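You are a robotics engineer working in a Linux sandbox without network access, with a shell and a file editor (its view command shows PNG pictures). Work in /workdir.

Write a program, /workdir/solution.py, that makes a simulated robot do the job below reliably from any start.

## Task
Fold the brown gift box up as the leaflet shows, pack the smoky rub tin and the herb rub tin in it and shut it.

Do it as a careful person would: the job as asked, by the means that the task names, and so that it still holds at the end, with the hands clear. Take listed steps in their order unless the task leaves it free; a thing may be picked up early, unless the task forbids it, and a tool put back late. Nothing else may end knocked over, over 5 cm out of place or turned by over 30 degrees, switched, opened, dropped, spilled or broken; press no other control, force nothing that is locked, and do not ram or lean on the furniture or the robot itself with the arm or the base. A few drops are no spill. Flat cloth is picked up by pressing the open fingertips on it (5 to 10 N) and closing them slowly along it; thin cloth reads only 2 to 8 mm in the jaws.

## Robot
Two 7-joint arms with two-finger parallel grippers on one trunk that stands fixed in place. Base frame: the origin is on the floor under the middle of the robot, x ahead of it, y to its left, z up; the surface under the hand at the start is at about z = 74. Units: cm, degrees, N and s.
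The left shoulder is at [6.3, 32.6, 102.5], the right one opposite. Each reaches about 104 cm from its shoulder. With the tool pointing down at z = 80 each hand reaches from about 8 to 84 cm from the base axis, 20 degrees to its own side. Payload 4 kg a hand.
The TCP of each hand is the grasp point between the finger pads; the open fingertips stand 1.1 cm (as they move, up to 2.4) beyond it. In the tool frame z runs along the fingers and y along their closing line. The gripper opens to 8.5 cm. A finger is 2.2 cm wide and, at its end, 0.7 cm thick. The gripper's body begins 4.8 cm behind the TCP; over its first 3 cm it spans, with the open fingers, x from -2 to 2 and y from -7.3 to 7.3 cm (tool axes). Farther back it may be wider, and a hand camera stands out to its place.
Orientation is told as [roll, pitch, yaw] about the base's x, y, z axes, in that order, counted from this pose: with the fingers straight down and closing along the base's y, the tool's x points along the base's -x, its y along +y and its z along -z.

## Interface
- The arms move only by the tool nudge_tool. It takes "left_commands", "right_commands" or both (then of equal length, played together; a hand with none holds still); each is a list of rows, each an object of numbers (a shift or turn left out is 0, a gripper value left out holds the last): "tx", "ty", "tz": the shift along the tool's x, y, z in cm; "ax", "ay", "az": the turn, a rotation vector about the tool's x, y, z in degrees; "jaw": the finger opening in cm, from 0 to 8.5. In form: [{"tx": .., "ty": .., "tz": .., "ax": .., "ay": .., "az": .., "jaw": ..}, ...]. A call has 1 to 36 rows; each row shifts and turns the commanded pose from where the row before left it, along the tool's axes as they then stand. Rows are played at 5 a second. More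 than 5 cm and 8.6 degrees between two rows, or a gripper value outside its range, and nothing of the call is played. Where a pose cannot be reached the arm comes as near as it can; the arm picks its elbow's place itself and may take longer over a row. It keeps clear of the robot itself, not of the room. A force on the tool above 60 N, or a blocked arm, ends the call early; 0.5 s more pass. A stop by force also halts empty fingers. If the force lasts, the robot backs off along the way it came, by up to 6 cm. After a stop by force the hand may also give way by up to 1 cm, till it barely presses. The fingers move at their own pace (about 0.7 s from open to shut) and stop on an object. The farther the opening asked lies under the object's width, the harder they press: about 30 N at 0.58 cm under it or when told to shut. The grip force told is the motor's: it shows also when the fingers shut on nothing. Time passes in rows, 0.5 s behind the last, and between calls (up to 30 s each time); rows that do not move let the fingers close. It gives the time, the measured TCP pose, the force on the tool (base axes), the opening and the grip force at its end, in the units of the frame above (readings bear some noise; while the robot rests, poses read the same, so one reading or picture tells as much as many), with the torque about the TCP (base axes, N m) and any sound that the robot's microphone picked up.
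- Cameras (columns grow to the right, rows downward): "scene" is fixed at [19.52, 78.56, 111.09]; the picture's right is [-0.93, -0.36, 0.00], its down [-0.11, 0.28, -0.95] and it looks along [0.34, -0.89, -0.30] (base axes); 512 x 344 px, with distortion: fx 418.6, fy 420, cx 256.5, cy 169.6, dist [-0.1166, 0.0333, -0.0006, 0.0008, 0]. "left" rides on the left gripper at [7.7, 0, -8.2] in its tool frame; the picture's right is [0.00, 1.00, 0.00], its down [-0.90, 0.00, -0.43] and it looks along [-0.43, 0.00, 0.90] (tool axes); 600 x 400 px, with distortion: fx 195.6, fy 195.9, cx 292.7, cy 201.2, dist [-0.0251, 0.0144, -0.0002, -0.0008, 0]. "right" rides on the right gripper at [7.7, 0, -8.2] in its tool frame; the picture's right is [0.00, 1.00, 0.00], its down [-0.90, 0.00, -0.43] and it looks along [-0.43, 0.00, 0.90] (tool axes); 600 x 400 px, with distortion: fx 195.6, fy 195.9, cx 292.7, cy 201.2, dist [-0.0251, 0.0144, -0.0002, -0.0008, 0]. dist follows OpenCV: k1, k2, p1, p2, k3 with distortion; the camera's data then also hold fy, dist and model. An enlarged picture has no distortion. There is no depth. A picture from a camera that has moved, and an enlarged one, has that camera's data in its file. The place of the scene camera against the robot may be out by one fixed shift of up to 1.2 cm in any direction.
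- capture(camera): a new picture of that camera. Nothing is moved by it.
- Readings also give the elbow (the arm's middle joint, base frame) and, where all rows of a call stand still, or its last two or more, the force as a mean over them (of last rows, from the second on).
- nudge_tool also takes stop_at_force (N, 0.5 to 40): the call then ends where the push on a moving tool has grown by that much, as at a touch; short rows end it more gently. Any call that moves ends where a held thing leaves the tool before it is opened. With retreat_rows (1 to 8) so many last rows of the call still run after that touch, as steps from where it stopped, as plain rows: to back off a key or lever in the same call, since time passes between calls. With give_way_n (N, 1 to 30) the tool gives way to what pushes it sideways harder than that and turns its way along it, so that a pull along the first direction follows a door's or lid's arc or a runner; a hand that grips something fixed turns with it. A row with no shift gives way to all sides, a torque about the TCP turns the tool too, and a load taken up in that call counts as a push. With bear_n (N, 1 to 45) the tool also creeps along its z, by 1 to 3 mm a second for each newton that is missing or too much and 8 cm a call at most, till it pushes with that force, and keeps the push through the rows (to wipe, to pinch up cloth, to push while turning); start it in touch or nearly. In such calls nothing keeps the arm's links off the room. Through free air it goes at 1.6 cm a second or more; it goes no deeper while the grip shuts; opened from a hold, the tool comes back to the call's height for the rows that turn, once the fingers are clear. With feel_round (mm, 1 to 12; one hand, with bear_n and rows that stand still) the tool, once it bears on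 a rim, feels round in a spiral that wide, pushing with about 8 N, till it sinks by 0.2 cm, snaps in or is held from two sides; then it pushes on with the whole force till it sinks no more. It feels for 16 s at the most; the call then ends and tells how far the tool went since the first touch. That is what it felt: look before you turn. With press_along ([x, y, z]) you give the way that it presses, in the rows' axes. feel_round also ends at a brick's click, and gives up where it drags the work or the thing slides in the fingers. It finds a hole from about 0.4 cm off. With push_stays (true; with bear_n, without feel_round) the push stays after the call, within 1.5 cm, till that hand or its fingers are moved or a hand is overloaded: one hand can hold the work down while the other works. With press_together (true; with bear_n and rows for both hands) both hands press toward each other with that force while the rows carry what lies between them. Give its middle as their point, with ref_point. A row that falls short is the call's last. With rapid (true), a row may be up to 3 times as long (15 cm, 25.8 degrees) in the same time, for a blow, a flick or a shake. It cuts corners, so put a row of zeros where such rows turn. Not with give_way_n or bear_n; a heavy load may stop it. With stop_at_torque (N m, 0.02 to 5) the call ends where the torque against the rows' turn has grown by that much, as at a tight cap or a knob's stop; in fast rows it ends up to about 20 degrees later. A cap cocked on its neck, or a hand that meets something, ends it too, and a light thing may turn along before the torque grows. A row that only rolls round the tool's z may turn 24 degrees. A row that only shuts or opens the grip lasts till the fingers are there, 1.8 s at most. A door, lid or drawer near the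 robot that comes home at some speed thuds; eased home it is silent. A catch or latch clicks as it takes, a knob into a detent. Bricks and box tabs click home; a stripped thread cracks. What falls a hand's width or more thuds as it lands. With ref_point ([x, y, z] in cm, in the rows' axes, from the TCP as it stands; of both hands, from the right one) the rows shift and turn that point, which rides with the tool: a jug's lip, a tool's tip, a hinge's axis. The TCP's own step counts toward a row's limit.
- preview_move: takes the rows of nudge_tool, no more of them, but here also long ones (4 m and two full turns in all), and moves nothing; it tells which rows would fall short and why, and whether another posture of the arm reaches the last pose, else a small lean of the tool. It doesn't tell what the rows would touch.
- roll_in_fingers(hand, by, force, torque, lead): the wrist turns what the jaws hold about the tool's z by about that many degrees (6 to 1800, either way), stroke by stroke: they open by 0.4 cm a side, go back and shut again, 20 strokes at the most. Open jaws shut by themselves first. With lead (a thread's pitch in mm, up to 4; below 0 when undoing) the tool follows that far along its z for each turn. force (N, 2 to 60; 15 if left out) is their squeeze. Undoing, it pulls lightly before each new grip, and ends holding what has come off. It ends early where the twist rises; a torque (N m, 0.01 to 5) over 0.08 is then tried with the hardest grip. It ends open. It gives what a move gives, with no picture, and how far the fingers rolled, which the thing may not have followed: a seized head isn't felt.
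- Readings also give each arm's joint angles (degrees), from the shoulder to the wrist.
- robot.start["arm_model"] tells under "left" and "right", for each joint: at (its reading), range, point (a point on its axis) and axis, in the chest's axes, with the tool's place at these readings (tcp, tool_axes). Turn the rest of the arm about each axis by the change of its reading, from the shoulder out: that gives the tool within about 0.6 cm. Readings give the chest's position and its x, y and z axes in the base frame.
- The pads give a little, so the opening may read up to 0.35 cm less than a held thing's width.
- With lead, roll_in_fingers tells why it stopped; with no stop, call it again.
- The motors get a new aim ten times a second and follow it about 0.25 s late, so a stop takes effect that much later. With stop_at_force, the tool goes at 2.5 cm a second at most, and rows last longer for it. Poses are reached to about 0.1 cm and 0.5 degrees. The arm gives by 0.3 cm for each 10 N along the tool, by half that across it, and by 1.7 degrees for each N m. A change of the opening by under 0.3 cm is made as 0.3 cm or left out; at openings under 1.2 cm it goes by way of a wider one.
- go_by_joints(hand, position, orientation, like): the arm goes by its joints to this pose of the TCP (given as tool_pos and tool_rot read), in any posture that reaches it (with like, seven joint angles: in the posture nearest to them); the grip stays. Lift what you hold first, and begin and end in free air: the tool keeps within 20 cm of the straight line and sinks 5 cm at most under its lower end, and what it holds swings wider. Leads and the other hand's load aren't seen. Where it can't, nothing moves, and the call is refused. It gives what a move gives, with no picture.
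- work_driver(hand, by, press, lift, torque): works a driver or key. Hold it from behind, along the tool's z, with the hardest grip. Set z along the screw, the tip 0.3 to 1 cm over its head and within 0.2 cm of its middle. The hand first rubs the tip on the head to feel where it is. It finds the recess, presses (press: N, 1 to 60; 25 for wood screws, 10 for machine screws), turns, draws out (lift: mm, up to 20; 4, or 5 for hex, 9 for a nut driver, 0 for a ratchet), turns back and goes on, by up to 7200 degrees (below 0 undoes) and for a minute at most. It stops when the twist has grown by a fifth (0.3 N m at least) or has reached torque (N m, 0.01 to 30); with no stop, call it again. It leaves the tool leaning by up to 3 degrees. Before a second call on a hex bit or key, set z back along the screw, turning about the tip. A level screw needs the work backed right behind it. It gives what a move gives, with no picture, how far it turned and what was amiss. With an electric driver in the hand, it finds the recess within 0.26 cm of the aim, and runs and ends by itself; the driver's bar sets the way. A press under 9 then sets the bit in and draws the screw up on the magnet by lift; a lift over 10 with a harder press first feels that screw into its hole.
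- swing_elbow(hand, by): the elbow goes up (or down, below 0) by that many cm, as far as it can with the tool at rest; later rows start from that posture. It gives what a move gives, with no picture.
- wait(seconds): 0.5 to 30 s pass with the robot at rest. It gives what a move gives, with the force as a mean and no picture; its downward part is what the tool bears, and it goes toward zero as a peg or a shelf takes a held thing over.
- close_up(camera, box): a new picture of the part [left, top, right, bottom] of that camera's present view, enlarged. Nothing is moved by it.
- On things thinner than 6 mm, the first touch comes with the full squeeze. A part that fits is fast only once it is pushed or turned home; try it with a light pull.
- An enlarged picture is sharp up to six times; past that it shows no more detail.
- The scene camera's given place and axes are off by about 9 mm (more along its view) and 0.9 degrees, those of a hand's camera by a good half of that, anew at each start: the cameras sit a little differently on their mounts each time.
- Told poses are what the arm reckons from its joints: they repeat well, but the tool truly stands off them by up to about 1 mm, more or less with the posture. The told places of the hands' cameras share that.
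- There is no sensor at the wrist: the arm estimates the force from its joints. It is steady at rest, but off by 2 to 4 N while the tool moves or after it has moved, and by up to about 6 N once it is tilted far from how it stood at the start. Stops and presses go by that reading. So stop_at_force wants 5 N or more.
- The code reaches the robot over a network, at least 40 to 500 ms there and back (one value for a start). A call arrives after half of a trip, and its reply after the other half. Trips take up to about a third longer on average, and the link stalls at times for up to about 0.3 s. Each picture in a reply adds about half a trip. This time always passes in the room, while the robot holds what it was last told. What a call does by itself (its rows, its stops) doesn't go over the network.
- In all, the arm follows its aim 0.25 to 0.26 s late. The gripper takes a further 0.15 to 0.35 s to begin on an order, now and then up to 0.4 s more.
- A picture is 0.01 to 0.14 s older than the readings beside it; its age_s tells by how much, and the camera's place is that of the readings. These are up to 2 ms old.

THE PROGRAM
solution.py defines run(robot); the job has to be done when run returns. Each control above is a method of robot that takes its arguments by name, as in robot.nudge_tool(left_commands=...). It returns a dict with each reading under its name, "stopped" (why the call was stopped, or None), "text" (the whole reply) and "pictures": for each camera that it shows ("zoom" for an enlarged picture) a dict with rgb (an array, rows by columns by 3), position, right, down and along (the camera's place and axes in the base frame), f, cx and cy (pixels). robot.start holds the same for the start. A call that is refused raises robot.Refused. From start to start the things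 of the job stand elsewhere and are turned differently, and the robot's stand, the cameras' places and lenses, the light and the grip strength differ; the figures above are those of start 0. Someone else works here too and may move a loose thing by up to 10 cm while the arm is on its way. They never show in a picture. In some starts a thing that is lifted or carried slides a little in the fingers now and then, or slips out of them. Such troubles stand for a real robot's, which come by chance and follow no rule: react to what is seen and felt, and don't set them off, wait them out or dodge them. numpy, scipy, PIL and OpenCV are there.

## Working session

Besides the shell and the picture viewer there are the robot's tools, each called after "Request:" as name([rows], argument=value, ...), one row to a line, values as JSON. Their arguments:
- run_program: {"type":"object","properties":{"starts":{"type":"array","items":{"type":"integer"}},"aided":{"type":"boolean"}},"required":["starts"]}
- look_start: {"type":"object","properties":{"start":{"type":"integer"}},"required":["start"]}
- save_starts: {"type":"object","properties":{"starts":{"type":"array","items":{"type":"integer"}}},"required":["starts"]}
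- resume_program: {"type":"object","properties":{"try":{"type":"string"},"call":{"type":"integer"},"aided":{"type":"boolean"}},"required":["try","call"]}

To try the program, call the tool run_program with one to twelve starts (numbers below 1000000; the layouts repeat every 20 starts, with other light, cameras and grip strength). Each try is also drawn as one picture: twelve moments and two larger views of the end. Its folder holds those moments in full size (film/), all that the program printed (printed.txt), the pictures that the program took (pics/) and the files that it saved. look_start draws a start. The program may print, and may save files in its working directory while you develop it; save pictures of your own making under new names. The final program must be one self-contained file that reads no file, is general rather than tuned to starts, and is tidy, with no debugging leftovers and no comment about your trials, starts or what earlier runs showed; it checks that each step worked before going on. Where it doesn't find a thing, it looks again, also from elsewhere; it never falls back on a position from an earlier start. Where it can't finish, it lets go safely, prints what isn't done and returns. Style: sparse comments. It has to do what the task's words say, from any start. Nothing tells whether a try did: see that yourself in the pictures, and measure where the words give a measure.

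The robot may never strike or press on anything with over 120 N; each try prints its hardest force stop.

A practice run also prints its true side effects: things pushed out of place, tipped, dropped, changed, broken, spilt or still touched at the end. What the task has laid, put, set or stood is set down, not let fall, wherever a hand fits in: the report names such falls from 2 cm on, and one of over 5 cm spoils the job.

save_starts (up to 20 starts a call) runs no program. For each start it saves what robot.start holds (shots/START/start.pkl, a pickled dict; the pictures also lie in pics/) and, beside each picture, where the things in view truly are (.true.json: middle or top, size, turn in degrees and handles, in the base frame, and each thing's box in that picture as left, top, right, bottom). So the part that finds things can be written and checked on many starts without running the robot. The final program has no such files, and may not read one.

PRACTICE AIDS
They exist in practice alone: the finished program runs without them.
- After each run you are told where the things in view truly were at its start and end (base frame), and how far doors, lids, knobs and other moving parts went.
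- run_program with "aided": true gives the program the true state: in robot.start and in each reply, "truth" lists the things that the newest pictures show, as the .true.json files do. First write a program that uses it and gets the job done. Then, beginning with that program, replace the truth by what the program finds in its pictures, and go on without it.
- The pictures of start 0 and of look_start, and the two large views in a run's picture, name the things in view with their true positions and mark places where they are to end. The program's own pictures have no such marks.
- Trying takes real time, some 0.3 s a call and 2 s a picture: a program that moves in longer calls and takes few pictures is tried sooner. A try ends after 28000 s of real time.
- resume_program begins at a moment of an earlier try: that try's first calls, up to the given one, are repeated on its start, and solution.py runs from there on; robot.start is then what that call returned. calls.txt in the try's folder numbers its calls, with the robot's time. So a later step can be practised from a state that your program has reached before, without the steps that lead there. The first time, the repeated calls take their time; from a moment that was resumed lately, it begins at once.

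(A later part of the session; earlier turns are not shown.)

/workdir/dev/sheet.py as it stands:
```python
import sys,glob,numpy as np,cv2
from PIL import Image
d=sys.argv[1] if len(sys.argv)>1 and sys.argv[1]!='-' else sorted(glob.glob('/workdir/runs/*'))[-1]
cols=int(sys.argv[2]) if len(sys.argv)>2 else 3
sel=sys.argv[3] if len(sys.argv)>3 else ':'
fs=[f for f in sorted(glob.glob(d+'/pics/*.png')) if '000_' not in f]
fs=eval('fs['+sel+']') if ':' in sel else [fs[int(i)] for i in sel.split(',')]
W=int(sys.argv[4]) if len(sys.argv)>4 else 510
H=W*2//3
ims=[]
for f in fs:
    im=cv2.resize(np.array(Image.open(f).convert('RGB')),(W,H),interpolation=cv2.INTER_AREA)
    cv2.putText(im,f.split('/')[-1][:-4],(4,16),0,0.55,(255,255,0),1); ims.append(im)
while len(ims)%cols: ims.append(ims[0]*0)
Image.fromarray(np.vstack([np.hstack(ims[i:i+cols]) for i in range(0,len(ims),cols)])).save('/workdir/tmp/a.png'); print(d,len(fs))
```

```bash
cd /workdir && ls runs | tail -8 && ls runs/028* && for d in runs/028*; do echo $d; cat $d/log.txt; done; cat dev/st3.py; cat dev/show.sh
```

```text
026_start29
026_start49
026_start9
027_start29
027_start49
028_start1
028_start17
028_start4
runs/028_start1:
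calls.txt
film
film.png
log.txt
pics
printed.txt
solution.py

runs/028_start17:
calls.txt
film
film.png
log.txt
pics
printed.txt
solution.py

runs/028_start4:
calls.txt
film
film.png
log.txt
pics
printed.txt
solution.py
runs/028_start1
155
Handle(hand='left', camera=array([1., 0., 0.]), x=-2.5, height=1.8, cant=0.0) 30 -1
lift_front_wall1 t33.1  box(50.9,0.1,-0.1) -139 t0 L:F2,-1,2 w4.05 g0 e0.2 q[ 17  43 -18 108  23  27  89] R:F-4,-5,22 w0.0 g22 e1.3 q[  5  55 -16  90 -34  38  24] 
lift_front_wall2 t35.6  box(51.2,0.0,-0.1) -139 t0 L:F-10,13,12 w4.28 g9 e1.1 q[ 19  45 -18 103  21  32  90] R:F0,-6,22 w0.0 g22 e1.3 q[  5  55 -16  90 -34  38  24] 
lift_front_wall3 t39.4 FW=6 box(51.4,-0.3,-0.1) -139 t0 L:F2,-2,2 w4.08 g1 e0.2 q[ 18  43 -18 107  22  27  90] R:F1,-7,20 w0.0 g22 e1.4 q[  5  55 -16  90 -34  38  24] 
lift_front_wall4 t43.3 FW=50 box(51.5,-0.3,-0.1) -139 t0 L:F-5,6,3 w4.15 g4 e0.5 q[ 18  43 -20  98  20  37  91] R:F2,-7,20 w0.0 g22 e1.4 q[  5  55 -16  90 -34  38  24] 
lift_front_wall5 t45.6 FW=72 box(51.5,-0.3,-0.1) -139 t0 L:F-2,3,2 w4.08 g2 e0.3 q[ 19  45 -20  96  21  37  90] R:F2,-7,20 w0.0 g22 e1.4 q[  5  55 -16  90 -34  38  24] 
lift_front_wall6 t48.0 FW=83 box(51.4,-0.2,-0.1) -139 t0 L:F3,-2,0 w0.31 g31 e0.5 q[ 18  44 -20  99  21  34  90] R:F1,-6,20 w0.0 g22 e1.4 q[  5  55 -16  90 -34  38  24] 
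lift_front_wall7 t49.8 FW=84 box(51.1,0.1,0.0) -139 t0 L:F-1,0,4 w0.27 g31 e0.2 q[ 18  44 -20  99  21  35  90] R:F0,0,1 w0.0 g21 e0.1 q[  0  43 -13  88 -31  55  20] 
carry1 t63.2 FW=70 box(44.2,3.9,-0.1) -168 t0 L:F2,2,4 w0.27 g31 e0.2 q[ -9  45 -39 117  33  16 119] 
overfold1 t69.0 FW=70 box(44.3,3.8,0.0) -168 t0 L:F-1,2,7 w0.27 g31 e0.2 q[ -9  45 -38 117  32  16 120] 
overfold2 t70.9 FW=65 box(44.2,3.8,0.0) -168 t0 L:F0,1,1 w1.5 g0 e0.2 q[ -8  45 -38 117  32  16 120] 
overfold3 t73.0 FW=70 box(44.2,3.8,0.0) -168 t0 L:F0,2,2 w0.27 g31 e0.3 q[ -9  45 -38 117  32  16 120] 
fold_back_wall1 t82.2 FW=45 box(44.2,3.8,0.0) -169 t0 L:F1,3,5 w0.27 g31 e0.2 q[-35  63 -50 125  43  -1 134] R:F2,-2,1 w7.99 g0 e0.1 q[-29  51 -13  95 -39  75  55] 
fold_back_wall2 t84.4 FW=46 box(44.2,3.8,0.0) -169 t0 L:F1,4,6 w0.27 g31 e0.2 q[-35  64 -50 125  43  -1 134] R:F2,-2,3 w7.99 g0 e0.1 q[-22  57 -18 104 -47  57  60] 
fold_back_wall3 t86.8 FW=46 box(44.2,3.8,0.0) -169 t0 L:F1,3,6 w0.27 g31 e0.2 q[-35  64 -50 125  43  -1 134] R:F2,-1,1 w0.0 g29 e0.1 q[-23  56 -17 104 -46  59  60] 
fold_back_wall4 t90.3 FW=85 box(44.2,3.9,-0.1) -168 t0 L:F1,0,6 w0.27 g31 e0.3 q[  8  43 -30 107  30  34 112] R:F4,-2,0 w0.0 g29 e0.1 q[-13  42 -15 109 -45  51  48] 
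fold_back_wall5 t94.8 FW=85 box(44.2,3.9,0.0) -168 t0 L:F-1,0,6 w0.27 g31 e0.3 q[  8  43 -30 107  30  34 112] R:F2,-2,0 w0.0 g29 e0.1 q[ 43  30   7  95  -6  55 -21] 
fold_back_wall6 t97.8 FW=60 box(44.3,3.8,0.0) -169 t0 L:F2,1,7 w0.31 g31 e0.3 q[-20  50 -44 122  34   7 127] R:F-1,-1,1 w0.0 g29 e0.1 q[ 54  37   9  85  -1  62 -34] 
fold_back_wall7 t100.7 FW=60 box(44.3,3.8,0.0) -169 t0 L:F2,2,8 w0.31 g31 e0.3 q[-20  50 -44 122  34   7 127] R:F1,-1,1 w0.0 g29 e0.1 q[ 56  40  10  82   0  63 -37] 
fold_back_wall8 t104.7 FW=74 box(44.3,3.8,0.0) -169 t0 L:F1,2,6 w0.31 g31 e0.3 q[ -3  43 -35 114  31  21 118] R:F1,-1,2 w0.0 g29 e0.1 q[ 39  29   5  97  -9  53 -18] 
fold_back_wall9 t106.4 FW=74 box(44.3,3.8,0.0) -169 t0 L:F-1,2,10 w0.31 g31 e0.3 q[ -3  43 -35 114  31  22 118] R:F0,-1,3 w2.99 g0 e0.1 q[ 40  29   5  97  -9  53 -18] 
fold_back_wall10 t108.2 FW=74 box(44.2,3.8,0.0) -169 t0 L:F1,0,7 w0.31 g31 e0.3 q[ -3  43 -35 114  31  21 118] 
carry1 t126.3 FW=70 box(47.1,-9.8,0.0) -90 t0 L:F-1,2,8 w0.27 g32 e0.3 q[ 76  45  25 102   0  26  31] 
runs/028_start17
172
Handle(hand='left', camera=array([1., 0., 0.]), x=-2.5, height=1.8, cant=0.0) 60 -1
lift_front_wall1 t39.4  box(43.9,5.0,-0.1) -88 t0 L:F0,-2,4 w4.04 g0 e0.1 q[ 42  36  -7 123  26  19  16] R:F-4,-6,24 w0.0 g25 e1.3 q[ 14  58 -18  83 -24  48  25] 
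lift_front_wall2 t41.9  box(44.3,5.1,-0.1) -88 t0 L:F-18,1,8 w4.28 g8 e1.0 q[ 36  38 -10 120  26  22  20] R:F1,-1,20 w0.0 g25 e1.3 q[ 14  58 -18  83 -24  48  25] 
lift_front_wall3 t45.7 FW=5 box(44.5,5.2,-0.1) -89 t0 L:F2,2,4 w4.04 g1 e0.1 q[ 41  36  -7 122  27  20  16] R:F2,0,21 w0.0 g25 e1.4 q[ 14  58 -18  83 -24  47  25] 
lift_front_wall4 t49.6 FW=47 box(44.6,5.2,-0.1) -89 t0 L:F-11,3,5 w4.2 g6 e0.6 q[ 32  34 -13 116  24  29  24] R:F3,0,20 w0.0 g24 e1.4 q[ 14  58 -18  83 -24  47  25] 
lift_front_wall5 t51.9 FW=72 box(44.6,5.2,-0.1) -89 t0 L:F-5,0,2 w4.08 g2 e0.2 q[ 31  36 -12 114  25  28  25] R:F3,0,21 w0.0 g25 e1.4 q[ 14  58 -18  83 -24  47  25] 
lift_front_wall6 t54.4 FW=83 box(44.4,5.2,-0.1) -88 t0 L:F4,-1,-1 w0.32 g31 e0.5 q[ 34  36 -10 117  26  25  22] R:F1,-1,21 w0.0 g25 e1.4 q[ 14  58 -18  83 -24  48  25] 
lift_front_wall7 t56.8 FW=84 box(43.9,5.3,0.0) -88 t0 L:F-1,0,1 w0.28 g31 e0.2 q[ 34  36 -11 117  25  26  23] R:F2,0,-1 w0.0 g25 e0.1 q[  9  48 -17  77 -22  64  22] 
carry1 t73.1 FW=70 box(44.2,4.0,0.0) -168 t0 L:F-4,0,2 w0.28 g31 e0.2 q[-16  51 -52 117  57  25  97] 
overfold1 t79.0 FW=70 box(44.3,3.9,0.0) -168 t0 L:F-2,0,8 w0.28 g30 e0.2 q[-16  50 -51 117  57  24  97] 
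overfold2 t80.9 FW=65 box(44.2,3.9,-0.1) -168 t0 L:F-1,0,2 w1.48 g0 e0.2 q[-16  50 -51 117  57  23  97] 
overfold3 t83.0 FW=70 box(44.2,3.9,0.0) -168 t0 L:F-2,0,5 w0.28 g31 e0.3 q[-16  50 -51 117  57  23  97] 
fold_back_wall1 t92.0 FW=46 box(44.3,3.9,0.0) -168 t0 L:F-2,0,7 w0.28 g31 e0.2 q[-35  62 -49 125  70  -2 106] R:F2,2,0 w8.08 g0 e0.0 q[-29  51 -13  95 -39  74  55] 
fold_back_wall2 t94.3 FW=46 box(44.3,3.9,0.0) -168 t0 L:F-2,0,7 w0.32 g31 e0.2 q[-35  62 -49 125  70  -2 106] R:F1,2,-1 w8.08 g0 e0.1 q[-22  57 -17 104 -47  57  61] 
fold_back_wall3 t96.8 FW=46 box(44.3,3.9,0.0) -168 t0 L:F-2,0,7 w0.32 g31 e0.2 q[-35  62 -49 125  70  -2 106] R:F2,2,0 w0.0 g29 e0.1 q[-23  56 -17 104 -46  58  60] 
fold_back_wall4 t100.4 FW=85 box(44.2,4.0,0.0) -168 t0 L:F-6,2,6 w0.28 g31 e0.3 q[ -3  50 -50 106  51  44  94] R:F2,1,0 w0.0 g29 e0.1 q[-13  42 -15 109 -45  51  48] 
fold_back_wall5 t104.9 FW=85 box(44.3,4.0,0.0) -168 t0 L:F-5,1,5 w0.28 g31 e0.3 q[ -3  50 -50 106  51  44  94] R:F-2,0,-1 w0.0 g28 e0.2 q[ 43  30   7  95  -6  55 -21] 
fold_back_wall6 t107.9 FW=60 box(44.3,3.9,0.0) -168 t0 L:F-1,1,7 w0.32 g31 e0.3 q[-24  53 -50 122  63  11  99] R:F-1,1,-2 w0.0 g29 e0.2 q[ 55  38  10  84  -1  62 -34] 
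fold_back_wall7 t111.6 FW=60 box(44.3,3.9,0.0) -168 t0 L:F-2,2,8 w0.32 g32 e0.3 q[-24  53 -50 122  63  11  99] R:F0,0,-1 w0.0 g28 e0.2 q[ 57  42  10  82   0  61 -37] 
fold_back_wall8 t116.1 FW=75 box(44.3,4.0,0.0) -168 t0 L:F-4,2,12 w0.32 g31 e0.3 q[-12  50 -52 114  55  31  96] R:F-1,0,0 w0.0 g28 e0.1 q[ 40  29   5  96  -9  53 -18] 
fold_back_wall9 t117.8 FW=75 box(44.3,4.0,0.0) -168 t0 L:F-4,3,10 w0.32 g31 e0.3 q[-12  50 -52 114  55  31  96] R:F-1,1,-1 w3.0 g0 e0.2 q[ 40  29   5  96  -9  53 -18] 
fold_back_wall10 t119.6 FW=75 box(44.3,4.0,0.0) -168 t0 L:F-4,3,10 w0.28 g31 e0.3 q[-12  50 -52 114  55  31  96] 
carry1 t137.8 FW=70 box(47.2,-9.7,-0.1) -90 t0 L:F-1,2,11 w0.28 g31 e0.4 q[ 56  44  -5 101  42  32  -5] 
runs/028_start4
165
Handle(hand='right', camera=array([-1., -0., -0.]), x=2.5, height=1.8, cant=0.0) -30 -1
lift_front_wall1 t26.9  box(45.7,-3.9,-0.1) -39 t0 L:F-5,5,28 w0.0 g21 e1.3 q[ -7  62 -47  99  18  24 156] R:F0,1,1 w4.08 g0 e0.2 q[  8  40 -26 120  40  22  75] 
lift_front_wall2 t29.8  box(45.8,-3.9,-0.1) -39 t0 L:F-4,5,27 w0.0 g21 e1.3 q[ -7  62 -47  99  18  24 156] R:F-12,-12,11 w4.39 g10 e1.2 q[  9  42 -28 115  38  28  76] 
lift_front_wall3 t33.7 FW=6 box(46.1,-3.7,-0.1) -39 t0 L:F-2,5,26 w0.0 g21 e1.3 q[ -7  62 -47  99  18  24 156] R:F0,2,2 w4.08 g1 e0.1 q[  8  41 -27 118  40  23  75] 
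lift_front_wall4 t37.5 FW=51 box(46.1,-3.7,-0.1) -39 t0 L:F-1,5,26 w0.0 g21 e1.3 q[ -7  62 -47  99  18  24 156] R:F-5,-6,4 w4.25 g6 e0.6 q[  7  40 -33 110  35  34  79] 
lift_front_wall5 t39.8 FW=75 box(46.1,-3.7,-0.1) -39 t0 L:F-1,5,26 w0.0 g22 e1.3 q[ -7  62 -47  99  18  24 156] R:F-3,0,1 w4.11 g2 e0.3 q[  9  43 -32 108  36  34  78] 
lift_front_wall6 t42.3 FW=83 box(46.1,-3.7,-0.1) -39 t0 L:F-1,5,26 w0.0 g21 e1.3 q[ -7  62 -47  99  18  24 156] R:F2,4,-1 w0.27 g24 e0.4 q[  9  42 -31 111  37  30  77] 
lift_front_wall7 t43.9 FW=84 box(45.9,-3.9,0.0) -39 t0 L:F2,-1,1 w0.0 g21 e0.1 q[-20  51 -56  98  13  40 159] R:F0,1,2 w0.27 g24 e0.2 q[  9  42 -31 111  37  31  77] 
carry1 t51.3 FW=70 box(47.1,-10.2,-0.1) -90 t0 R:F0,0,3 w0.27 g24 e0.2 q[ 58  35  23 132  22   0  28] 
overfold1 t57.2 FW=70 box(47.1,-10.3,0.0) -90 t0 R:F1,-1,6 w0.27 g24 e0.3 q[ 57  34  23 132  26  -1  24] 
overfold2 t60.0 FW=65 box(46.9,-10.3,0.0) -90 t0 R:F1,0,0 w1.5 g0 e0.3 q[ 58  34  23 133  26  -1  24] 
overfold3 t62.1 FW=70 box(47.0,-10.3,0.0) -90 t0 R:F2,1,1 w0.27 g24 e0.3 q[ 58  34  23 133  26  -1  24] 
drop_handle1 t63.9 FW=65 box(47.0,-10.3,0.0) -90 t0 R:F1,1,-1 w2.99 g0 e0.1 q[ 52  34  17 130  26   4  25] 
drop_handle2 t65.6 FW=65 box(47.0,-10.3,0.0) -90 t0 R:F-2,1,-2 w2.99 g0 e0.1 q[ 51  22  12 129  25  17  27] 
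take_handle1 t87.0 FW=65 box(47.0,-10.3,0.0) -90 t0 L:F0,-1,0 w4.01 g0 e0.1 q[ 51  45 -11 100  44  34  -5] 
take_handle2 t89.3 FW=72 box(47.2,-10.3,-0.1) -90 t0 L:F1,-1,2 w0.27 g24 e0.3 q[ 51  44 -11 100  44  34  -5] 
carry1 t95.3 FW=70 box(43.9,3.8,0.0) -168 t0 L:F0,-1,4 w0.27 g24 e0.2 q[-17  52 -53 116  58  26  97] 
fold_back_wall1 t104.8 FW=46 box(44.0,3.7,0.0) -168 t0 L:F2,-2,3 w0.27 g24 e0.3 q[-34  63 -49 125  72  -2 104] R:F-1,0,1 w8.02 g0 e0.0 q[-28  51 -11  95 -40  75  56] 
fold_back_wall2 t107.1 FW=46 box(44.0,3.7,0.0) -168 t0 L:F2,-1,4 w0.27 g24 e0.3 q[-35  63 -50 125  72  -1 104] R:F-3,0,-2 w8.02 g0 e0.1 q[-21  56 -15 104 -49  58  62] 
fold_back_wall3 t109.6 FW=46 box(44.0,3.7,0.0) -168 t0 L:F2,-1,5 w0.27 g24 e0.3 q[-35  63 -50 125  72  -1 104] R:F-2,1,0 w0.0 g23 e0.0 q[-21  56 -15 104 -48  60  61] 
fold_back_wall4 t113.0 FW=85 box(43.9,3.8,-0.1) -168 t0 L:F0,0,7 w0.27 g24 e0.3 q[ -4  51 -51 106  52  45  94] R:F-3,1,-1 w0.0 g23 e0.1 q[-12  42 -13 109 -47  52  49] 
fold_back_wall5 t117.5 FW=85 box(43.9,3.8,0.0) -168 t0 L:F-2,-1,2 w0.27 g24 e0.3 q[ -4  51 -51 106  52  44  94] R:F-2,1,-2 w0.0 g24 e0.1 q[ 44  30   9  95  -8  55 -20] 
fold_back_wall6 t120.5 FW=60 box(44.0,3.7,0.0) -169 t0 L:F-1,-3,2 w0.31 g25 e0.3 q[-24  54 -51 122  64  12  98] R:F-1,2,-2 w0.0 g24 e0.1 q[ 55  37  11  84  -2  62 -33] 
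fold_back_wall7 t123.4 FW=60 box(44.0,3.7,-0.1) -168 t0 L:F0,-2,3 w0.27 g24 e0.3 q[-24  54 -51 122  64  12  98] R:F-1,1,0 w0.0 g24 e0.1 q[ 57  42  11  82  -1  62 -36] 
fold_back_wall8 t127.7 FW=75 box(44.0,3.9,-0.1) -168 t0 L:F-1,0,6 w0.27 g24 e0.3 q[-13  51 -52 114  57  32  95] R:F-2,-2,-2 w0.0 g23 e0.1 q[ 42  29   8  97 -11  53 -16] 
fold_back_wall9 t129.3 FW=75 box(44.0,3.9,0.0) -168 t0 L:F0,0,4 w0.27 g24 e0.3 q[-13  51 -52 114  57  31  95] R:F-2,-1,-2 w2.99 g0 e0.1 q[ 42  29   8  97 -11  53 -16] 
fold_back_wall10 t131.2 FW=75 box(44.0,3.9,0.0) -168 t0 L:F1,-1,2 w0.27 g24 e0.3 q[-13  51 -52 114  57  31  95] 
carry1 t149.3 FW=69 box(47.2,-10.4,0.0) -91 t0 L:F0,0,5 w0.31 g24 e0.3 q[ 54  44  -8 101  46  33  -8] 
def carry(a, h, F0, F1, x, cam=X, angle=80, lift=0.8):
    n = max(1, math.ceil(abs(wrap(F1.yaw - F0.yaw)) / 15))
    frames = [Frame(F0.x + (F1.x - F0.x) * t, F0.y + (F1.y - F0.y) * t, F0.yaw + wrap(F1.yaw - F0.yaw) * t, TABLE + lift, F0.side) for t in np.arange(n + 1) / n]
    a.go(h, *[wall_grip(f, x, angle, 0, 0.9, camera=cam) for f in frames], wall_grip(F1, x, 68, 0, camera=cam))

def hold(F, angle=90, jaw=0, step=SLOW, press=0.0):
    """F is the frame of the working side."""
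    return wall_grip(F, -3.0, angle, jaw, step, 2.2, X, -30).but(-Z * press)

def ear(a, h, F, end, wall, views=(), last=160, start=-10):
    K = dict(half=13, at=(F.side * 6, 0, 5))
    def finger(angle, step=SLOW, gap=0.0):
        point = on_wall(EAR_X + 3.4 * cos(angle), 2.5, wall, 3.4 * sin(angle), end)
        normal = X * sin(angle) - inward(wall, end) * cos(angle)
        up = lean(np.interp(angle, [60, 150], [45, 30]), end * np.interp(angle, [0, 90, 150], [20, 0, -15 if end == BACK else -5]))
        return touching(F, point + normal * gap, normal, up, -Y, step)
    first = finger(start - 12, EASY, 1.0)
    a.go(h, first.backed(9, step=FAST), first, *[finger(t, EASY if t < 100 else SLOW) for t in (*range(start, last, 20), last)]); say(a, 'ear', *views, **K)
    a.go(h, *[finger(t, EASY) for t in range(last - 20, 60, -20)], finger(70, EASY, 1.0), finger(70, FAST, 1.0).backed(8)); say(a, 'ear off')

def side(a, h, F, views=(), y=-0.5):
    o = OTHER[h]; K = dict(half=15, at=(F.side * 7, 0, 5))
    prop = lambda x, z, step: F.pose((x, y, z), lean(50, -8), -Y, 0, step)
    def finger(r, angle, tilt=50, step=EASY):
        return touching(F, (SIDE_X + r * cos(angle), y, CARD / 2 + r * sin(angle)), (sin(angle), 0, -cos(angle)), lean(tilt, -12), -Y, step)
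    g = hold(F, 66); M = turn(F.vector(Y) * F.side, -5); pivot = F.point((-20, 0, 0))
    lifted = Pose(pivot + M @ (g.tip - pivot) + Z * 0.8, M @ g.R, 0, SLOW)
    a.move({o: [g, lifted], h: [prop(25, 8, FAST), prop(23, 1.1, EASY)]}); say(a, 'lift', *views, **K)
    a.go(h, prop(18.5, 1.1, SLOW))
    a.go(o, g, hold(F, 90, press=0.5)); say(a, 'under', *views, **K)
    a.go(h, finger(9, 20), finger(7.5, 40), finger(5.5, 60), finger(4.5, 75, step=SLOW), finger(4.5, 93, 45, SLOW)); say(a, 'up', *views, **K)
    def roll(angle, step=SLOW, gap=0.1, reach=3.4):
        strip = min(90, angle * 0.78)
        hinge = np.array([SIDE_X - 0.69 * sin(strip), y, 5.66 + 0.69 * cos(strip)])
        normal = np.array([cos(angle), 0, sin(angle)])
        point = hinge + reach * np.array([-sin(angle), 0, cos(angle)]) + normal * CARD / 2
        tilt = np.interp(angle, [0, 90, 180], [35, 25, 0])
        across = np.array([cos(tilt), 0, -sin(tilt)])
        if across @ normal > 0: point = point + across * PAD
        jaw = max(0, (SIDE_X + CARD / 2 + gap - point[0]) / cos(tilt)) if angle >= 90 else np.interp(angle, [0, 90], [2, 4.9])
        up = np.array([sin(tilt), 0, cos(tilt)]) * cos(12) - Y * sin(12)
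        return F.pose(point + across * jaw / 2, up, np.cross(up, across) * -1, jaw, step)
    a.go(h, finger(8.5, 91, 40), roll(0, EASY), *[roll(t) for t in range(15, 91, 15)]); say(a, 'over', *views, **K)
    a.go(h, *[roll(t, CREEP) for t in range(100, 141, 10)]); say(a, 'down', *views, **K)
    a.go(h, *[roll(t, CREEP) for t in range(150, 181, 10)], *[roll(180, gap=0)._replace(jaw=0)] * 3); say(a, 'squeeze', *views, **K)
    a.go(h, roll(180, CREEP, 0).but(-Z * 1.8, jaw=0)); say(a, 'press')
    end = roll(180, CREEP, 0)
    a.go(h, end.but(-Z * 0.6, jaw=0), *[end.but(-Z * 0.6, jaw=3)] * 2); say(a, 'open', *views, **K)
    a.go(h, end.but(Z * 1, jaw=3, step=EASY), end._replace(jaw=3).backed(9, step=FAST)); say(a, 'off')
#!/bin/bash
cd /workdir; d=$(ls -d runs/* | tail -1); cat $d/log.txt | cut -c1-${W:-260}; tail -5 $d/printed.txt; python3 dev/sheet.py - "$@" 2>/dev/null; date
```

```bash
cd /workdir && cat dev/sim.py dev/loc.py; cat tmp/t5.py
```

```text
"""Own rough MuJoCo model of the blank and two floating hands, with the robot's API."""
import math, pickle, copy, numpy as np, mujoco, cv2
from scipy.spatial.transform import Rotation as Rot
from PIL import Image
from ik import ARM
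R0=np.diag([-1.,1,-1]); H=('left','right')
def f(*a): return ' '.join(f'{x:.6g}' for b in a for x in np.ravel(b))
def panels():
    P={'floor':(None,None,None,[])}
    def rect(x0,x1,y0,y1): return [(x0,y0),(x1,y0),(x1,y1),(x0,y1)]
    P['floor'][3].append(rect(-7.33,7.33,-5.15,5.15))
    P['front wall']=('floor',(0,-5.15),(-1,0,0),[rect(-8,-1,-10.65,-5.15),rect(1,8,-10.65,-5.15),rect(-1,1,-9.7,-5.15)])
    P['back wall']=('floor',(0,5.15),(1,0,0),[rect(-8,8,5.15,10.65)])
    P['lid']=('back wall',(0,10.65),(1,0,0),[rect(-7.2,7.2,10.65,20.6)])
    t=[(6.65,20.6),(6.65,23.2),(6.3,24.4),(5.6,25.1),(4.5,25.4)]
    P['tuck flap']=('lid',(0,20.6),(1,0,0),[t+[(-x,y) for x,y in t]])
    ear=[(8,5.45),(12.25,5.45),(12.65,5.85),(12.65,8.9),(10.15,10.3),(8,10.45)]
    wing=[(7.2,10.95),(7.9,11.05),(8.65,11.4),(9.4,12),(10.2,12.85),(11,13.95),(11.7,15.15),(11.7,18.45),(7.2,20)]
    for s,n in((1,'right'),(-1,'left')):
        m=lambda p,k=1:[(s*x,k*y) for x,y in p]; ax=(0,-s,0)
        P['floor'][3].extend([m(rect(7.33,8.32,1.1,5.15)),m(rect(7.33,8.32,-5.15,-1.1)),m(rect(7.9,8.32,-1.1,1.1))])
        P[n+' outer wall']=('floor',(s*8.32,0),ax,[m(rect(8.32,13.83,-5.3,5.3))])
        P[n+' wall top']=(n+' outer wall',(s*13.83,0),ax,[m(rect(13.83,14.52,-4.93,4.93))])
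        P[n+' inner wall']=(n+' wall top',(s*14.52,0),ax,[m([(14.52,-4.9),(19.75,-4.65),(19.75,4.65),(14.52,4.9)]),m(rect(19.75,20.03,-1,1))])
        P[n+' front ear']=('front wall',(s*8,-8),ax,[m(ear,-1)])
        P[n+' back ear']=('back wall',(s*8,8),ax,[m(ear)])
        P[n+' lid wing']=('lid',(s*7.2,15),ax,[m(wing)])
    return P
CREASE={'front wall':16,'back wall':16,'lid':14.4,'tuck flap':13.3,'outer wall':10.3,'wall top':9.86,'inner wall':9.8,'front ear':5,'back ear':5,'lid wing':9}
def build(o):
    P=panels(); meshes=[]
    def body(n):
        par,piv,ax,polys=P[n]; s=f'<body name="{n}">'
        s+='<freejoint name="box"/>' if par is None else f'<joint name="{n}" pos="{f(piv[0]/100,piv[1]/100,0)}" axis="{f(ax)}" range="-1.6 3.0" armature="2e-5" damping="0.002" stiffness="0.1"/>'
        for i,p in enumerate(polys):
            k=f'{n}{i}'; meshes.append(f'<mesh name="{k}" vertex="{f([[x/100,y/100,z] for x,y in p for z in(-.0015,.0015)])}"/>')
            s+=f'<geom name="{k}" type="mesh" mesh="{k}" density="170" friction="{o["card"]}" rgba=".72 .58 .38 1" contype="1" conaffinity="7"/>'
        return s+''.join(body(c) for c in P if P[c][0]==n)+'</body>'
    box=body('floor')
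    def prism(name,pts,hx,extra=''):
        meshes.append(f'<mesh name="{name}" vertex="{f([[x,y/100,z/100] for y,z in pts for x in(-hx/100,hx/100)])}"/>')
        return f'<geom name="{name}" type="mesh" mesh="{name}" class="hand" {extra}/>'
    def link(name,a,b,r,hx): return prism(name,[(c[0]+r*math.cos(t),c[1]+r*math.sin(t)) for c in(a,b) for t in np.arange(8)*math.pi/4+.39],hx)
    hands='';eq='';act=''
    for h,ct in zip(H,(2,4)):
        s=f'<body name="{h}" gravcomp="1" childclass="{h}"><freejoint name="{h}"/><inertial pos="0 0 0" mass="2" diaginertia=".01 .01 .01"/>'
        z0=-13.84
        g=lambda n,t,pos,size,x='':f'<geom name="{h}_{n}" type="{t}" pos="{f(np.array(pos)/100)}" size="{f(np.array(size)/100)}" {x}/>'
        s+=g('base','cylinder',(0,0,z0+2.8),(3.75,3.2))+g('palm','box',(0,0,z0+6.6),(1.9,3.0,.8))+g('wrist','cylinder',(0,0,-24),(4.4,10),'rgba=".8 .8 .8 1"')
        s+=g('cam','box',(7.9,0,-9.5),(1.6,1.6,1.5))+g('mount','box',(5,0,-11),(2.5,1,.6))+g('box2','box',(-5.2,0,-10),(1.4,1.8,2))+g('vis','box',(6,0,-16),(1.6,4.5,1.5),'rgba=".8 .8 .8 1"')
        soft=f'solimp="0.95 0.99 0.001" solref="{o["flex"]} 1"'; lim=soft.replace('solimp','solimplimit').replace('solref','solreflimit')
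        I=lambda m,p:f'<inertial mass="{m}" pos="{f(np.array(p)/100)}" diaginertia="3e-6 3e-6 1e-6"/>'
        for k,q in(('a','1 0 0 0'),('b','0 0 0 1')):
            n=h+k; J=lambda j,x:f'<joint name="{n}{j}" axis="1 0 0" {x}/>'
            s+=f'<body quat="{q}" gravcomp="1"><body pos="{f(0,.0306,(z0+5.49)/100)}" gravcomp="1">'+J('d',f'range="0 .83" armature=".005" damping=".1" {lim}')+I(.009,(0,1.8,.1))+link(n+'_driver',(0,0),(3.15,-.37),.6,.5)
            s+=f'<body name="{n}c" pos="0 .0315 -.0037" gravcomp="1">'+J('c',f'range="-1.57 0" armature=".001" stiffness="{o["curl"]/2}" springref="2" damping=".01" {lim}')+I(.014,(0,.3,2.3))+link(n+'_coupler',(0,0),(.61,4.72),.6,1.3)+'</body></body>'
            s+=f'<body pos="{f(0,.0132,(z0+6.09)/100)}" gravcomp="1">'+J('s','range="-.2967 .83" armature=".001" stiffness=".05" springref="2.62" damping=".00125"')+I(.022,(0,1.8,2.1))+link(n+'_spring',(0,0),(3.7,4.4),.6,1.9)
            s+=f'<body name="{n}f" pos="0 .037 .044" gravcomp="1">'+J('f',f'range="-.8727 .8727" armature=".001" {lim}')+I(.016,(0,.6,1))+prism(n+'_follower',[(-.5,-.3),(1.6,-1.2),(2.3,-.75),(2.2,-.2),(.55,3.4),(.3,3.75),(0,3.75)],.7)
            s+=f'<geom name="{n}_pad" type="box" pos="0 -.0035 .0351" size=".011 .004 .009375" friction="{o["pad"]}" priority="2" rgba=".35 .35 .35 1"/><geom name="{n}_pad2" type="box" pos="0 -.0035 .01635" size=".011 .004 .009375" friction="{o["pad"]-.1}" priority="2" rgba=".35 .35 .35 1"/><site name="{n}" pos="0 -.0075 .0257"/></body></body></body>'
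            eq+=f'<connect body1="{n}f" body2="{n}c" anchor="0 .018 -.0065" {soft}/>'
        eq+=f'<joint joint1="{h}ad" joint2="{h}bd" {soft}/>'; hands+=s.replace(' class="hand"','')+'</body>'
    tins=''.join(f'<body name="{n}" pos="{f(np.array(p)/100,.752)}"><freejoint name="{n}"/><geom name="{n}" type="cylinder" size=".0255 .012" mass=".04" friction=".4" rgba="{c} 1" contype="1" conaffinity="7"/></body>' for n,p,c in zip(('smoky rub tin','herb rub tin'),o['tins'],('.9 .4 .2','.4 .8 .3')))
    return f'''<mujoco><compiler angle="radian" boundmass="1e-4" boundinertia="1e-8"/><option timestep="0.001" integrator="implicitfast" cone="elliptic" impratio="10"><flag multiccd="enable"/></option>
<default><geom solref="0.004 1" solimp=".95 .99 .001"/>{"".join(f'<default class="{h}"><geom contype="{c}" conaffinity="{7-c}" rgba="{r}" friction=".5" density="1000"/></default>' for h,c,r in zip(H,(2,4),(".25 .3 .5 1",".5 .25 .25 1")))}</default>
<asset>{"".join(meshes)}</asset><worldbody><geom name="table" type="plane" pos="0 0 .74" size="2 2 .1" friction="{o["table"]}" rgba=".85 .8 .7 1" contype="1" conaffinity="7"/>{box}{tins}{hands}</worldbody><equality>{eq}</equality></mujoco>''',P
def jaw_of(q): return 2*(1.32+3.7*math.cos(q)-4.4*math.sin(q)-.75)
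QS=np.linspace(-.05,.95,200); JS=np.array([jaw_of(q) for q in QS])
class Refused(Exception): pass
class Sim:
    Refused=Refused
    def __init__(s,box=(42,0,-90),**kw):
        s.o=o=dict(flex=.02,curl=.5,card=.5,pad=.7,table=.6,tins=((60,40),(60,-40)),tau=.0105,grip=30,elastic=26); o.update(kw)
        xml,s.P=build(o); s.m=m=mujoco.MjModel.from_xml_string(xml); s.d=d=mujoco.MjData(m)
        q=Rot.from_euler('z',box[2],degrees=True).as_quat()
        d.joint('box').qpos=[box[0]/100,box[1]/100,.7415,q[3],*q[:3]]
        s.names=[n for n in s.P if n!='floor']; s.qa=np.array([m.joint(n).qposadr[0] for n in s.names]); s.ja=np.array([m.joint(n).id for n in s.names])
        s.ty=np.array([CREASE[n.replace('left ','').replace('right ','')]*o['tau'] for n in s.names]); s.el=math.radians(o['elastic'])
        m.jnt_stiffness[s.ja]=s.ty/s.el
        s.S=dict(rest=np.zeros(len(s.names)),latch={},cmd={},aim={},jaw={},jawaim={},jawpos={},F={},hits={},span={n:[0,0] for n in s.names})
        for h,y in zip(H,(28,-28)):
            s.S['q'+h]=ARM[h].solve(ARM[h].at,np.array([42.,y,105.]),R0,40)[0]; s.put(h,np.array([42.,y,105.]),R0); s.S['jaw'][h]=s.S['jawaim'][h]=s.S['jawpos'][h]=8.5; s.S['F'][h]=np.zeros(3)
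        st=pickle.load(open('/workdir/shots/17/start.pkl','rb')); s.model=st['arm_model']
        s.snaps=[]; s.gn=[m.geom(i).name for i in range(m.ngeom)]
        mujoco.mj_forward(m,d); s.start=s.reply(); s.start['arm_model']=s.model
    def save(s): return (s.d.qpos.copy(),s.d.qvel.copy(),s.d.time,copy.deepcopy(s.S))
    def load(s,k): s.d.qpos[:],s.d.qvel[:],s.d.time,s.S=k[0],k[1],k[2],copy.deepcopy(k[3]); s.creases(); mujoco.mj_forward(s.m,s.d); s.start=s.reply(); s.start['arm_model']=s.model
    def put(s,h,p,R):
        q=Rot.from_matrix(R).as_quat(); s.d.joint(h).qpos=[*(p/100),q[3],*q[:3]]; s.S['cmd'][h]=s.S['aim'][h]=(p.copy(),R.copy())
    def pose(s,n): b=s.d.body(n); return b.xpos*100,b.xmat.reshape(3,3).copy()
    def creases(s):
        th=s.d.qpos[s.qa]; r=s.S['rest']; deg=np.degrees(th)
        up=np.minimum(th-s.el,np.radians(np.interp(deg,[0,134,172],[0,70,101]))); up=np.where(th<0,th-s.el,up)
        r[:]=np.minimum(np.maximum(r,up),th+s.el)
        s.m.qpos_spring[s.qa]=th-np.clip(th-r,-s.el,s.el)
    def run(s,T,targets=None):
        m,d,S=s.m,s.d,s.S; n=max(1,round(T/.005)); fr={h:S['cmd'][h] for h in H}; j0=dict(S['jaw'])
        tg={h:(targets or {}).get(h,(*fr[h],j0[h])) for h in H}
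        rv={h:Rot.from_matrix(fr[h][1].T@tg[h][1]).as_rotvec() for h in H}
        e=np.zeros(3); qq=np.zeros(4); qa=np.zeros(4)
        for i in range(n):
            u=(i+1)/n
            for h in H:
                c=S['aim'][h]; p=fr[h][0]+(tg[h][0]-fr[h][0])*u; R=fr[h][1]@cv2.Rodrigues(rv[h]*u)[0]; k=.005/.12
                p=c[0]+(p-c[0])*k; R=c[1]@cv2.Rodrigues(cv2.Rodrigues(c[1].T@R)[0]*k)[0]; S['aim'][h]=(p,R)
                J=d.joint(h); Rm=d.body(h).xmat.reshape(3,3); err=p/100-J.qpos[:3]
                F=Rm@(np.array([3000,3000,2300])*(Rm.T@err)); S['F'][h]=-F
                tq=34*cv2.Rodrigues(R@Rm.T)[0].ravel()
                d.body(h).xfrc_applied=[*(F-150*J.qvel[:3]),*(tq-1.0*(Rm@J.qvel[3:]))]
                Q=S.setdefault('jq'+h,[]); Q.append(tg[h][2]); want=Q.pop(0) if len(Q)>50 else Q[0]
                S['jawaim'][h]+=(want-S['jawaim'][h])*.005/.08; S['jawpos'][h]+=np.clip(S['jawaim'][h]-S['jawpos'][h],-.06,.06)
                A,B=d.joint(h+'ad'),d.joint(h+'bd'); q=(A.qpos[0]+B.qpos[0])/2; w=jaw_of(q); arm=(3.7*math.sin(q)+4.4*math.cos(q))/100
                S['jawpos'][h]=max(S['jawpos'][h],w-1.0); want=S['jawpos'][h]-(.6 if S['jawpos'][h]<.05 else 0)
                g=np.clip((w-want)*90,-s.o['grip'],s.o['grip']); S['F'][h+'g']=g
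                if w<-.2: g=min(g,(w+.3)*200)
                A.qfrc_applied=B.qfrc_applied=g*arm
            s.creases()
            for side,sg in(('left',-1),('right',1)):
                b=d.body(side+' inner wall'); fl=d.body('floor'); Rf=fl.xmat.reshape(3,3)
                pw=b.xpos+b.xmat.reshape(3,3)@[sg*.2003,0,0]; t=Rf.T@(pw-fl.xpos)*100
                if side not in S['latch'] and abs(abs(t[0])-7.62)<.2 and t[2]<.06: S['latch'][side]=1; S['sound']='click'
                if side in S['latch']:
                    if t[2]>.3: del S['latch'][side]; S['sound']='unlatched'; b.xfrc_applied=0; fl.xfrc_applied=0
                    F=Rf@np.array([0,0,-min(8,max(0,t[2]+.02)*80)]); S['latch'][side]=(F,pw)
                    if t[2]>.3: del S['latch'][side]
            d.body('floor').xfrc_applied=0
            for side,(F,pw) in S['latch'].items():
                b=d.body(side+' inner wall'); b.xfrc_applied=[*F,*np.cross(pw-b.xipos,F)]; fl.xfrc_applied-=np.r_[F,np.cross(pw-fl.xipos,F)]
            mujoco.mj_step(m,d,5)
            if i%10==9: s.note()
        for h in H: S['cmd'][h]=tg[h][:2]; S['jaw'][h]=tg[h][2]
    def note(s):
        fo=np.zeros(6); d=s.d
        for n,a in zip(s.names,np.degrees(d.qpos[s.qa])): sp=s.S['span'][n]; sp[0]=min(sp[0],a); sp[1]=max(sp[1],a)
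        for i,(a,b) in enumerate(d.contact.geom):
            a,b=s.gn[a],s.gn[b]
            if '_' in b and '_' not in a: a,b=b,a
            if '_' in a:
                mujoco.mj_contactForce(s.m,d,i,fo)
                k=a[0].upper()+a.split('_')[1]+':'+(b if '_' in b else abbr(b)); s.S['hits'][k]=max(s.S['hits'].get(k,0),fo[0])
    def hits(s):
        t=' '.join(f'{k}={v:.0f}' for k,v in s.S['hits'].items() if v>.15); s.S['hits']={}; return t
    def reply(s,stopped=None):
        r={'t':round(s.d.time,1),'stopped':stopped,'text':'','pictures':{},'chest position':[0,0,102.47],'chest axes':np.eye(3).tolist()}
        for h in H:
            p,R=s.pose(h); r[h+'_tool_pos']=np.round(p,2).tolist(); r[h+'_tool_rot']=np.round(Rot.from_matrix(R@R0).as_euler('xyz',degrees=True),1).tolist()
            r[h+'_ft_force']=np.round(s.S['F'][h],1).tolist(); r[h+'_grip_width']=round(float(np.linalg.norm(s.d.site(h+'a').xpos-s.d.site(h+'b').xpos))*100,2); r[h+'_grasp_force']=round(abs(s.S['F'].get(h+'g',0)),1); r[h+'_moment']=[0,0,0]
            r[h+'_joint angles']=np.round(s.S['q'+h],1).tolist()
        if 'sound' in s.S: r['sound']=s.S.pop('sound')
        T=[]
        for n,k in(('brown gift box','floor'),('smoky rub tin',)*2,('herb rub tin',)*2):
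            p,R=s.pose(k); T.append(dict(name=n,centre=np.round(p,2).tolist(),yaw=round(math.degrees(math.atan2(R[1,0],R[0,0])),1),tilt=round(math.degrees(math.acos(min(1,R[2,2]))))))
        r['truth']=T+[dict(name='brown gift box '+n,now=math.degrees(s.d.qpos[a])) for n,a in zip(s.names,s.qa)]
        return r
    def nudge_tool(s,left_commands=None,right_commands=None,stop_at_force=None,**kw):
        C={h:c for h,c in zip(H,(left_commands,right_commands)) if c}; n=len(next(iter(C.values()))); assert 1<=n<=36
        F0={h:s.S['F'][h].copy() for h in C}; stop=None
        for i in range(n):
            tg={}; T=.2
            for h,c in C.items():
                r=c[i]; p,R=s.S['cmd'][h]; t=np.array([r.get(k,0) for k in('tx','ty','tz')]); a=np.array([r.get(k,0) for k in('ax','ay','az')])
                if np.linalg.norm(t)>5 or (np.linalg.norm(a)>8.6 and (abs(a[0])+abs(a[1])>1e-3 or abs(a[2])>24)) or not 0<=r.get('jaw',0)<=8.5: raise Refused(str(r))
                tg[h]=(p+R@t,R@Rot.from_rotvec(a,degrees=True).as_matrix(),r.get('jaw',s.S['jaw'][h]))
                if stop_at_force: T=max(T,np.linalg.norm(t)/2.5)
                if not t.any() and not a.any(): T=max(T,min(1.8,abs(tg[h][2]-s.S['jaw'][h])/12+.45*(tg[h][2]!=s.S['jaw'][h])))
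            for h in C: s.track(h,*tg[h][:2])
            k=max(1,round(T/.1)) if stop_at_force else 1; fr=dict(s.S['cmd'])
            for j in range(1,k+1):
                s.run(T/k,{h:(fr[h][0]+(g[0]-fr[h][0])*j/k,g[1],g[2]) for h,g in tg.items()})
                if any(np.linalg.norm(s.S['F'][h])>60 or stop_at_force and np.linalg.norm(s.S['F'][h]-F0[h])>stop_at_force+2 for h in C): stop=f'force in row {i+1}'; break
            if stop:
                for h in H: s.S['cmd'][h]=s.pose(h)
                break
        s.run(.5); return s.reply(stop)
    def track(s,h,p,R):
        q,e,P=ARM[h].solve(s.S['q'+h],p,R); s.S['q'+h]=q; W=s.S['hits']; k=h[0].upper()
        if e>.3: W[k+'-UNREACH']=max(W.get(k+'-UNREACH',0),e)
        for j in range(7):
            if q[j]<ARM[h].rng[j,0]+3 or q[j]>ARM[h].rng[j,1]-3: W[f'{k}-LIMIT{j+1}']=abs(q[j])
        for j in (4,5,6):
            c=np.hypot(P[j][0],P[j][1])
            if c<24: W[k+'-TRUNK']=min(W.get(k+'-TRUNK',99),c)
    def wait(s,seconds): s.run(seconds); return s.reply()
    def capture(s,camera): return s.reply()
    def go_by_joints(s,hand,position,orientation,like=None):
        s.put(hand,np.array(position,float),Rot.from_euler('xyz',orientation,degrees=True).as_matrix()@R0)
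        s.S['q'+hand]=ARM[hand].solve(s.S['q'+hand] if like is None else like,*s.S['cmd'][hand],60)[0]
        s.run(1); return s.reply()
    def render(s,az,el,at=(0,0,4),half=17,W=390,Hh=300):
        p,R=s.pose('floor'); R=Rot.from_euler('z',math.atan2(R[1,0],R[0,0])).as_matrix(); c=(p+R@np.array(at,float))/100
        a,e=math.radians(az),math.radians(el); fw=-R@np.array([math.sin(a)*math.cos(e),-math.cos(a)*math.cos(e),math.sin(e)]); rt=R@np.array([math.cos(a),math.sin(a),0]); dn=np.cross(fw,rt)
        m,d=s.m,s.d; zb=np.full((Hh,W),1e9); im=np.full((Hh,W,3),235,np.uint8); ids=np.full((Hh,W),-1); k=W/2/(half/100); B=np.array([rt,dn,fw])
        if not hasattr(s,'hulls'):
            from scipy.spatial import ConvexHull
            s.hulls={}
            for g in range(1,m.ngeom):
                t,z=m.geom_type[g],m.geom_size[g]
                if t==7: i=m.geom_dataid[g]; V=m.mesh_vert[m.mesh_vertadr[i]:][:m.mesh_vertnum[i]].astype(float)
                elif t==6: V=np.array([[x,y,w] for x in(-1,1) for y in(-1,1) for w in(-1,1)])*z
                else: V=np.array([[z[0]*math.cos(u),z[0]*math.sin(u),w*z[1]] for u in np.arange(14)*math.pi/7 for w in(-1,1)])
                hl=ConvexHull(V); s.hulls[g]=(V,hl.simplices,hl.equations[:,:3])
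        y0=int(Hh/2+k*((np.array([c[0],c[1],.74])-c)@dn))
        if el<3: im[y0:]=205
        for g,(V,F,N) in s.hulls.items():
            Rg=d.geom_xmat[g].reshape(3,3); Q=(V@Rg.T+d.geom_xpos[g]-c)@B.T*k+[W/2,Hh/2,0]; Nn=N@Rg.T@B.T
            for tri,n in zip(F,Nn):
                if n[2]>-1e-3: continue
                q=Q[tri]; x0,y0=np.maximum(np.floor(q.min(0)[:2]).astype(int),0); x1,y1=np.minimum(np.ceil(q.max(0)[:2]).astype(int)+1,(W,Hh))
                if x1<=x0 or y1<=y0: continue
                mk=np.zeros((y1-y0,x1-x0),np.uint8); cv2.fillConvexPoly(mk,np.round((q[:,:2]-[x0,y0])*16).astype(np.int32),1,8,4)
                z=np.clip(q[0,2]-(n[0]*(np.arange(x0,x1)-q[0,0])[None]+n[1]*(np.arange(y0,y1)-q[0,1])[:,None])/n[2],q[:,2].min(),q[:,2].max())
                w=(mk>0)&(z<zb[y0:y1,x0:x1]); zb[y0:y1,x0:x1][w]=z[w]; ids[y0:y1,x0:x1][w]=m.geom_bodyid[g]
                im[y0:y1,x0:x1][w]=np.clip(m.geom_rgba[g,:3]*255*(.62+.55*(n@[-.35,-.5,-.79])),0,255)
        ed=(ids!=np.roll(ids,1,0))|(ids!=np.roll(ids,1,1)); im[ed]=im[ed]//3
        return im
    def snap(s,tag,views=((25,25),),**kw):
        for v in views:
            im=s.render(*v,**kw); cv2.putText(im,str(tag),(4,14),0,.5,(200,0,0),1); s.snaps.append(im)
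    def sheet(s,cols=4):
        I=list(s.snaps)
        if not I: return
        while len(I)%cols: I.append(I[0]*0+255)
        Image.fromarray(np.vstack([np.hstack(I[i:i+cols]) for i in range(0,len(I),cols)])).save('/workdir/tmp/a.png')
def abbr(n): return ''.join(w[0] for w in n.split()).upper() if ' ' in n else n.rstrip('0123456789')
import sys,time,os,glob,pickle; sys.path.insert(0,'/workdir/dev'); os.chdir('/workdir/tmp')
from sim import Sim
LOCAL=True
for _f in sorted(glob.glob('/workdir/src/*.py'))+['/workdir/dev/aid.py']: exec(compile(open(_f).read(),_f,'exec'))
def fresh(**k):
    r=Sim(**k); TRUTH.clear(); _take(r.start); return r,Arms(r)
def keep(r,a,name): pickle.dump((r.save(),{h:tuple(a.aim[h]) for h in HANDS},r.o),open(f'/workdir/tmp/{name}.pk','wb'))
def again(name,**k):
    s,aim,o=pickle.load(open(f'/workdir/tmp/{name}.pk','rb')); o.update(k); r=Sim(**o); r.load(s); _take(r.start); a=Arms(r)
    a.aim={h:Pose(*aim[h]) for h in HANDS}; a.wanted=dict(a.aim); return r,a
exec(open('/workdir/dev/loc.py').read()); exec(open('/workdir/dev/x1.py').read())
r,a=fresh(box=(46,-4,321),tins=((50,32),(34,-50)))
VIEW.update({k: (((90,0),), dict(at=(0, 0, 8), half=18)) for k in ('lift_front_wall',)})
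handle,F=chain(a); r.sheet(3); keep(r,a,'p2')
```

```bash
cd /workdir && ls runs/028_start17/pics runs/028_start17/film; cat dev/sheet.py; cat runs/028_start17/calls.txt | cut -c1-110 | head -60; tail -30 runs/028_start17/printed.txt | cut -c1-400
```

```text
runs/028_start17/film:
00_0s.png
01_13s.png
02_18s.png
03_35s.png
04_50s.png
05_67s.png
06_73s.png
07_90s.png
08_105s.png
09_118s.png
10_131s.png
11_138s.png

runs/028_start17/pics:
000_left.json
000_left.png
000_right.json
000_right.png
000_scene.json
000_scene.png
027_zoom.json
027_zoom.png
047_zoom.json
047_zoom.png
056_zoom.json
056_zoom.png
061_zoom.json
061_zoom.png
import sys,glob,numpy as np,cv2
from PIL import Image
d=sys.argv[1] if len(sys.argv)>1 and sys.argv[1]!='-' else sorted(glob.glob('/workdir/runs/*'))[-1]
cols=int(sys.argv[2]) if len(sys.argv)>2 else 3
sel=sys.argv[3] if len(sys.argv)>3 else ':'
fs=[f for f in sorted(glob.glob(d+'/pics/*.png')) if '000_' not in f]
fs=eval('fs['+sel+']') if ':' in sel else [fs[int(i)] for i in sel.split(',')]
W=int(sys.argv[4]) if len(sys.argv)>4 else 510
H=W*2//3
ims=[]
for f in fs:
    im=cv2.resize(np.array(Image.open(f).convert('RGB')),(W,H),interpolation=cv2.INTER_AREA)
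    cv2.putText(im,f.split('/')[-1][:-4],(4,16),0,0.55,(255,255,0),1); ims.append(im)
while len(ims)%cols: ims.append(ims[0]*0)
Image.fromarray(np.vstack([np.hstack(ims[i:i+cols]) for i in range(0,len(ims),cols)])).save('/workdir/tmp/a.png'); print(d,len(fs))
1 1.4 s nudge_tool
2 3.3 s nudge_tool
3 5.7 s nudge_tool
4 7.0 s nudge_tool
5 9.0 s nudge_tool
6 10.1 s nudge_tool
7 12.8 s nudge_tool
8 14.2 s nudge_tool
9 15.5 s nudge_tool
10 16.6 s nudge_tool
11 17.9 s nudge_tool
12 26.4 s go_by_joints
13 28.3 s nudge_tool
14 35.3 s go_by_joints
15 37.1 s nudge_tool
16 39.4 s nudge_tool
17 41.9 s nudge_tool
18 45.7 s nudge_tool
19 49.6 s nudge_tool
20 49.8 s close_up
21 51.9 s nudge_tool
22 54.4 s nudge_tool
23 56.8 s nudge_tool
24 58.8 s nudge_tool
25 67.0 s go_by_joints
26 68.0 s nudge_tool
27 73.1 s nudge_tool
28 79.0 s nudge_tool
29 80.9 s nudge_tool
30 83.0 s nudge_tool
31 89.5 s go_by_joints
32 90.8 s nudge_tool
33 92.0 s nudge_tool
34 94.3 s nudge_tool
35 94.5 s close_up
36 96.8 s nudge_tool
37 100.4 s nudge_tool
38 104.9 s nudge_tool
39 107.9 s nudge_tool
40 111.6 s nudge_tool
41 111.8 s close_up
42 116.1 s nudge_tool
43 117.8 s nudge_tool
44 119.6 s nudge_tool
45 119.8 s close_up
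46 120.7 s nudge_tool
47 130.7 s go_by_joints
48 131.7 s nudge_tool
49 137.8 s nudge_tool
```

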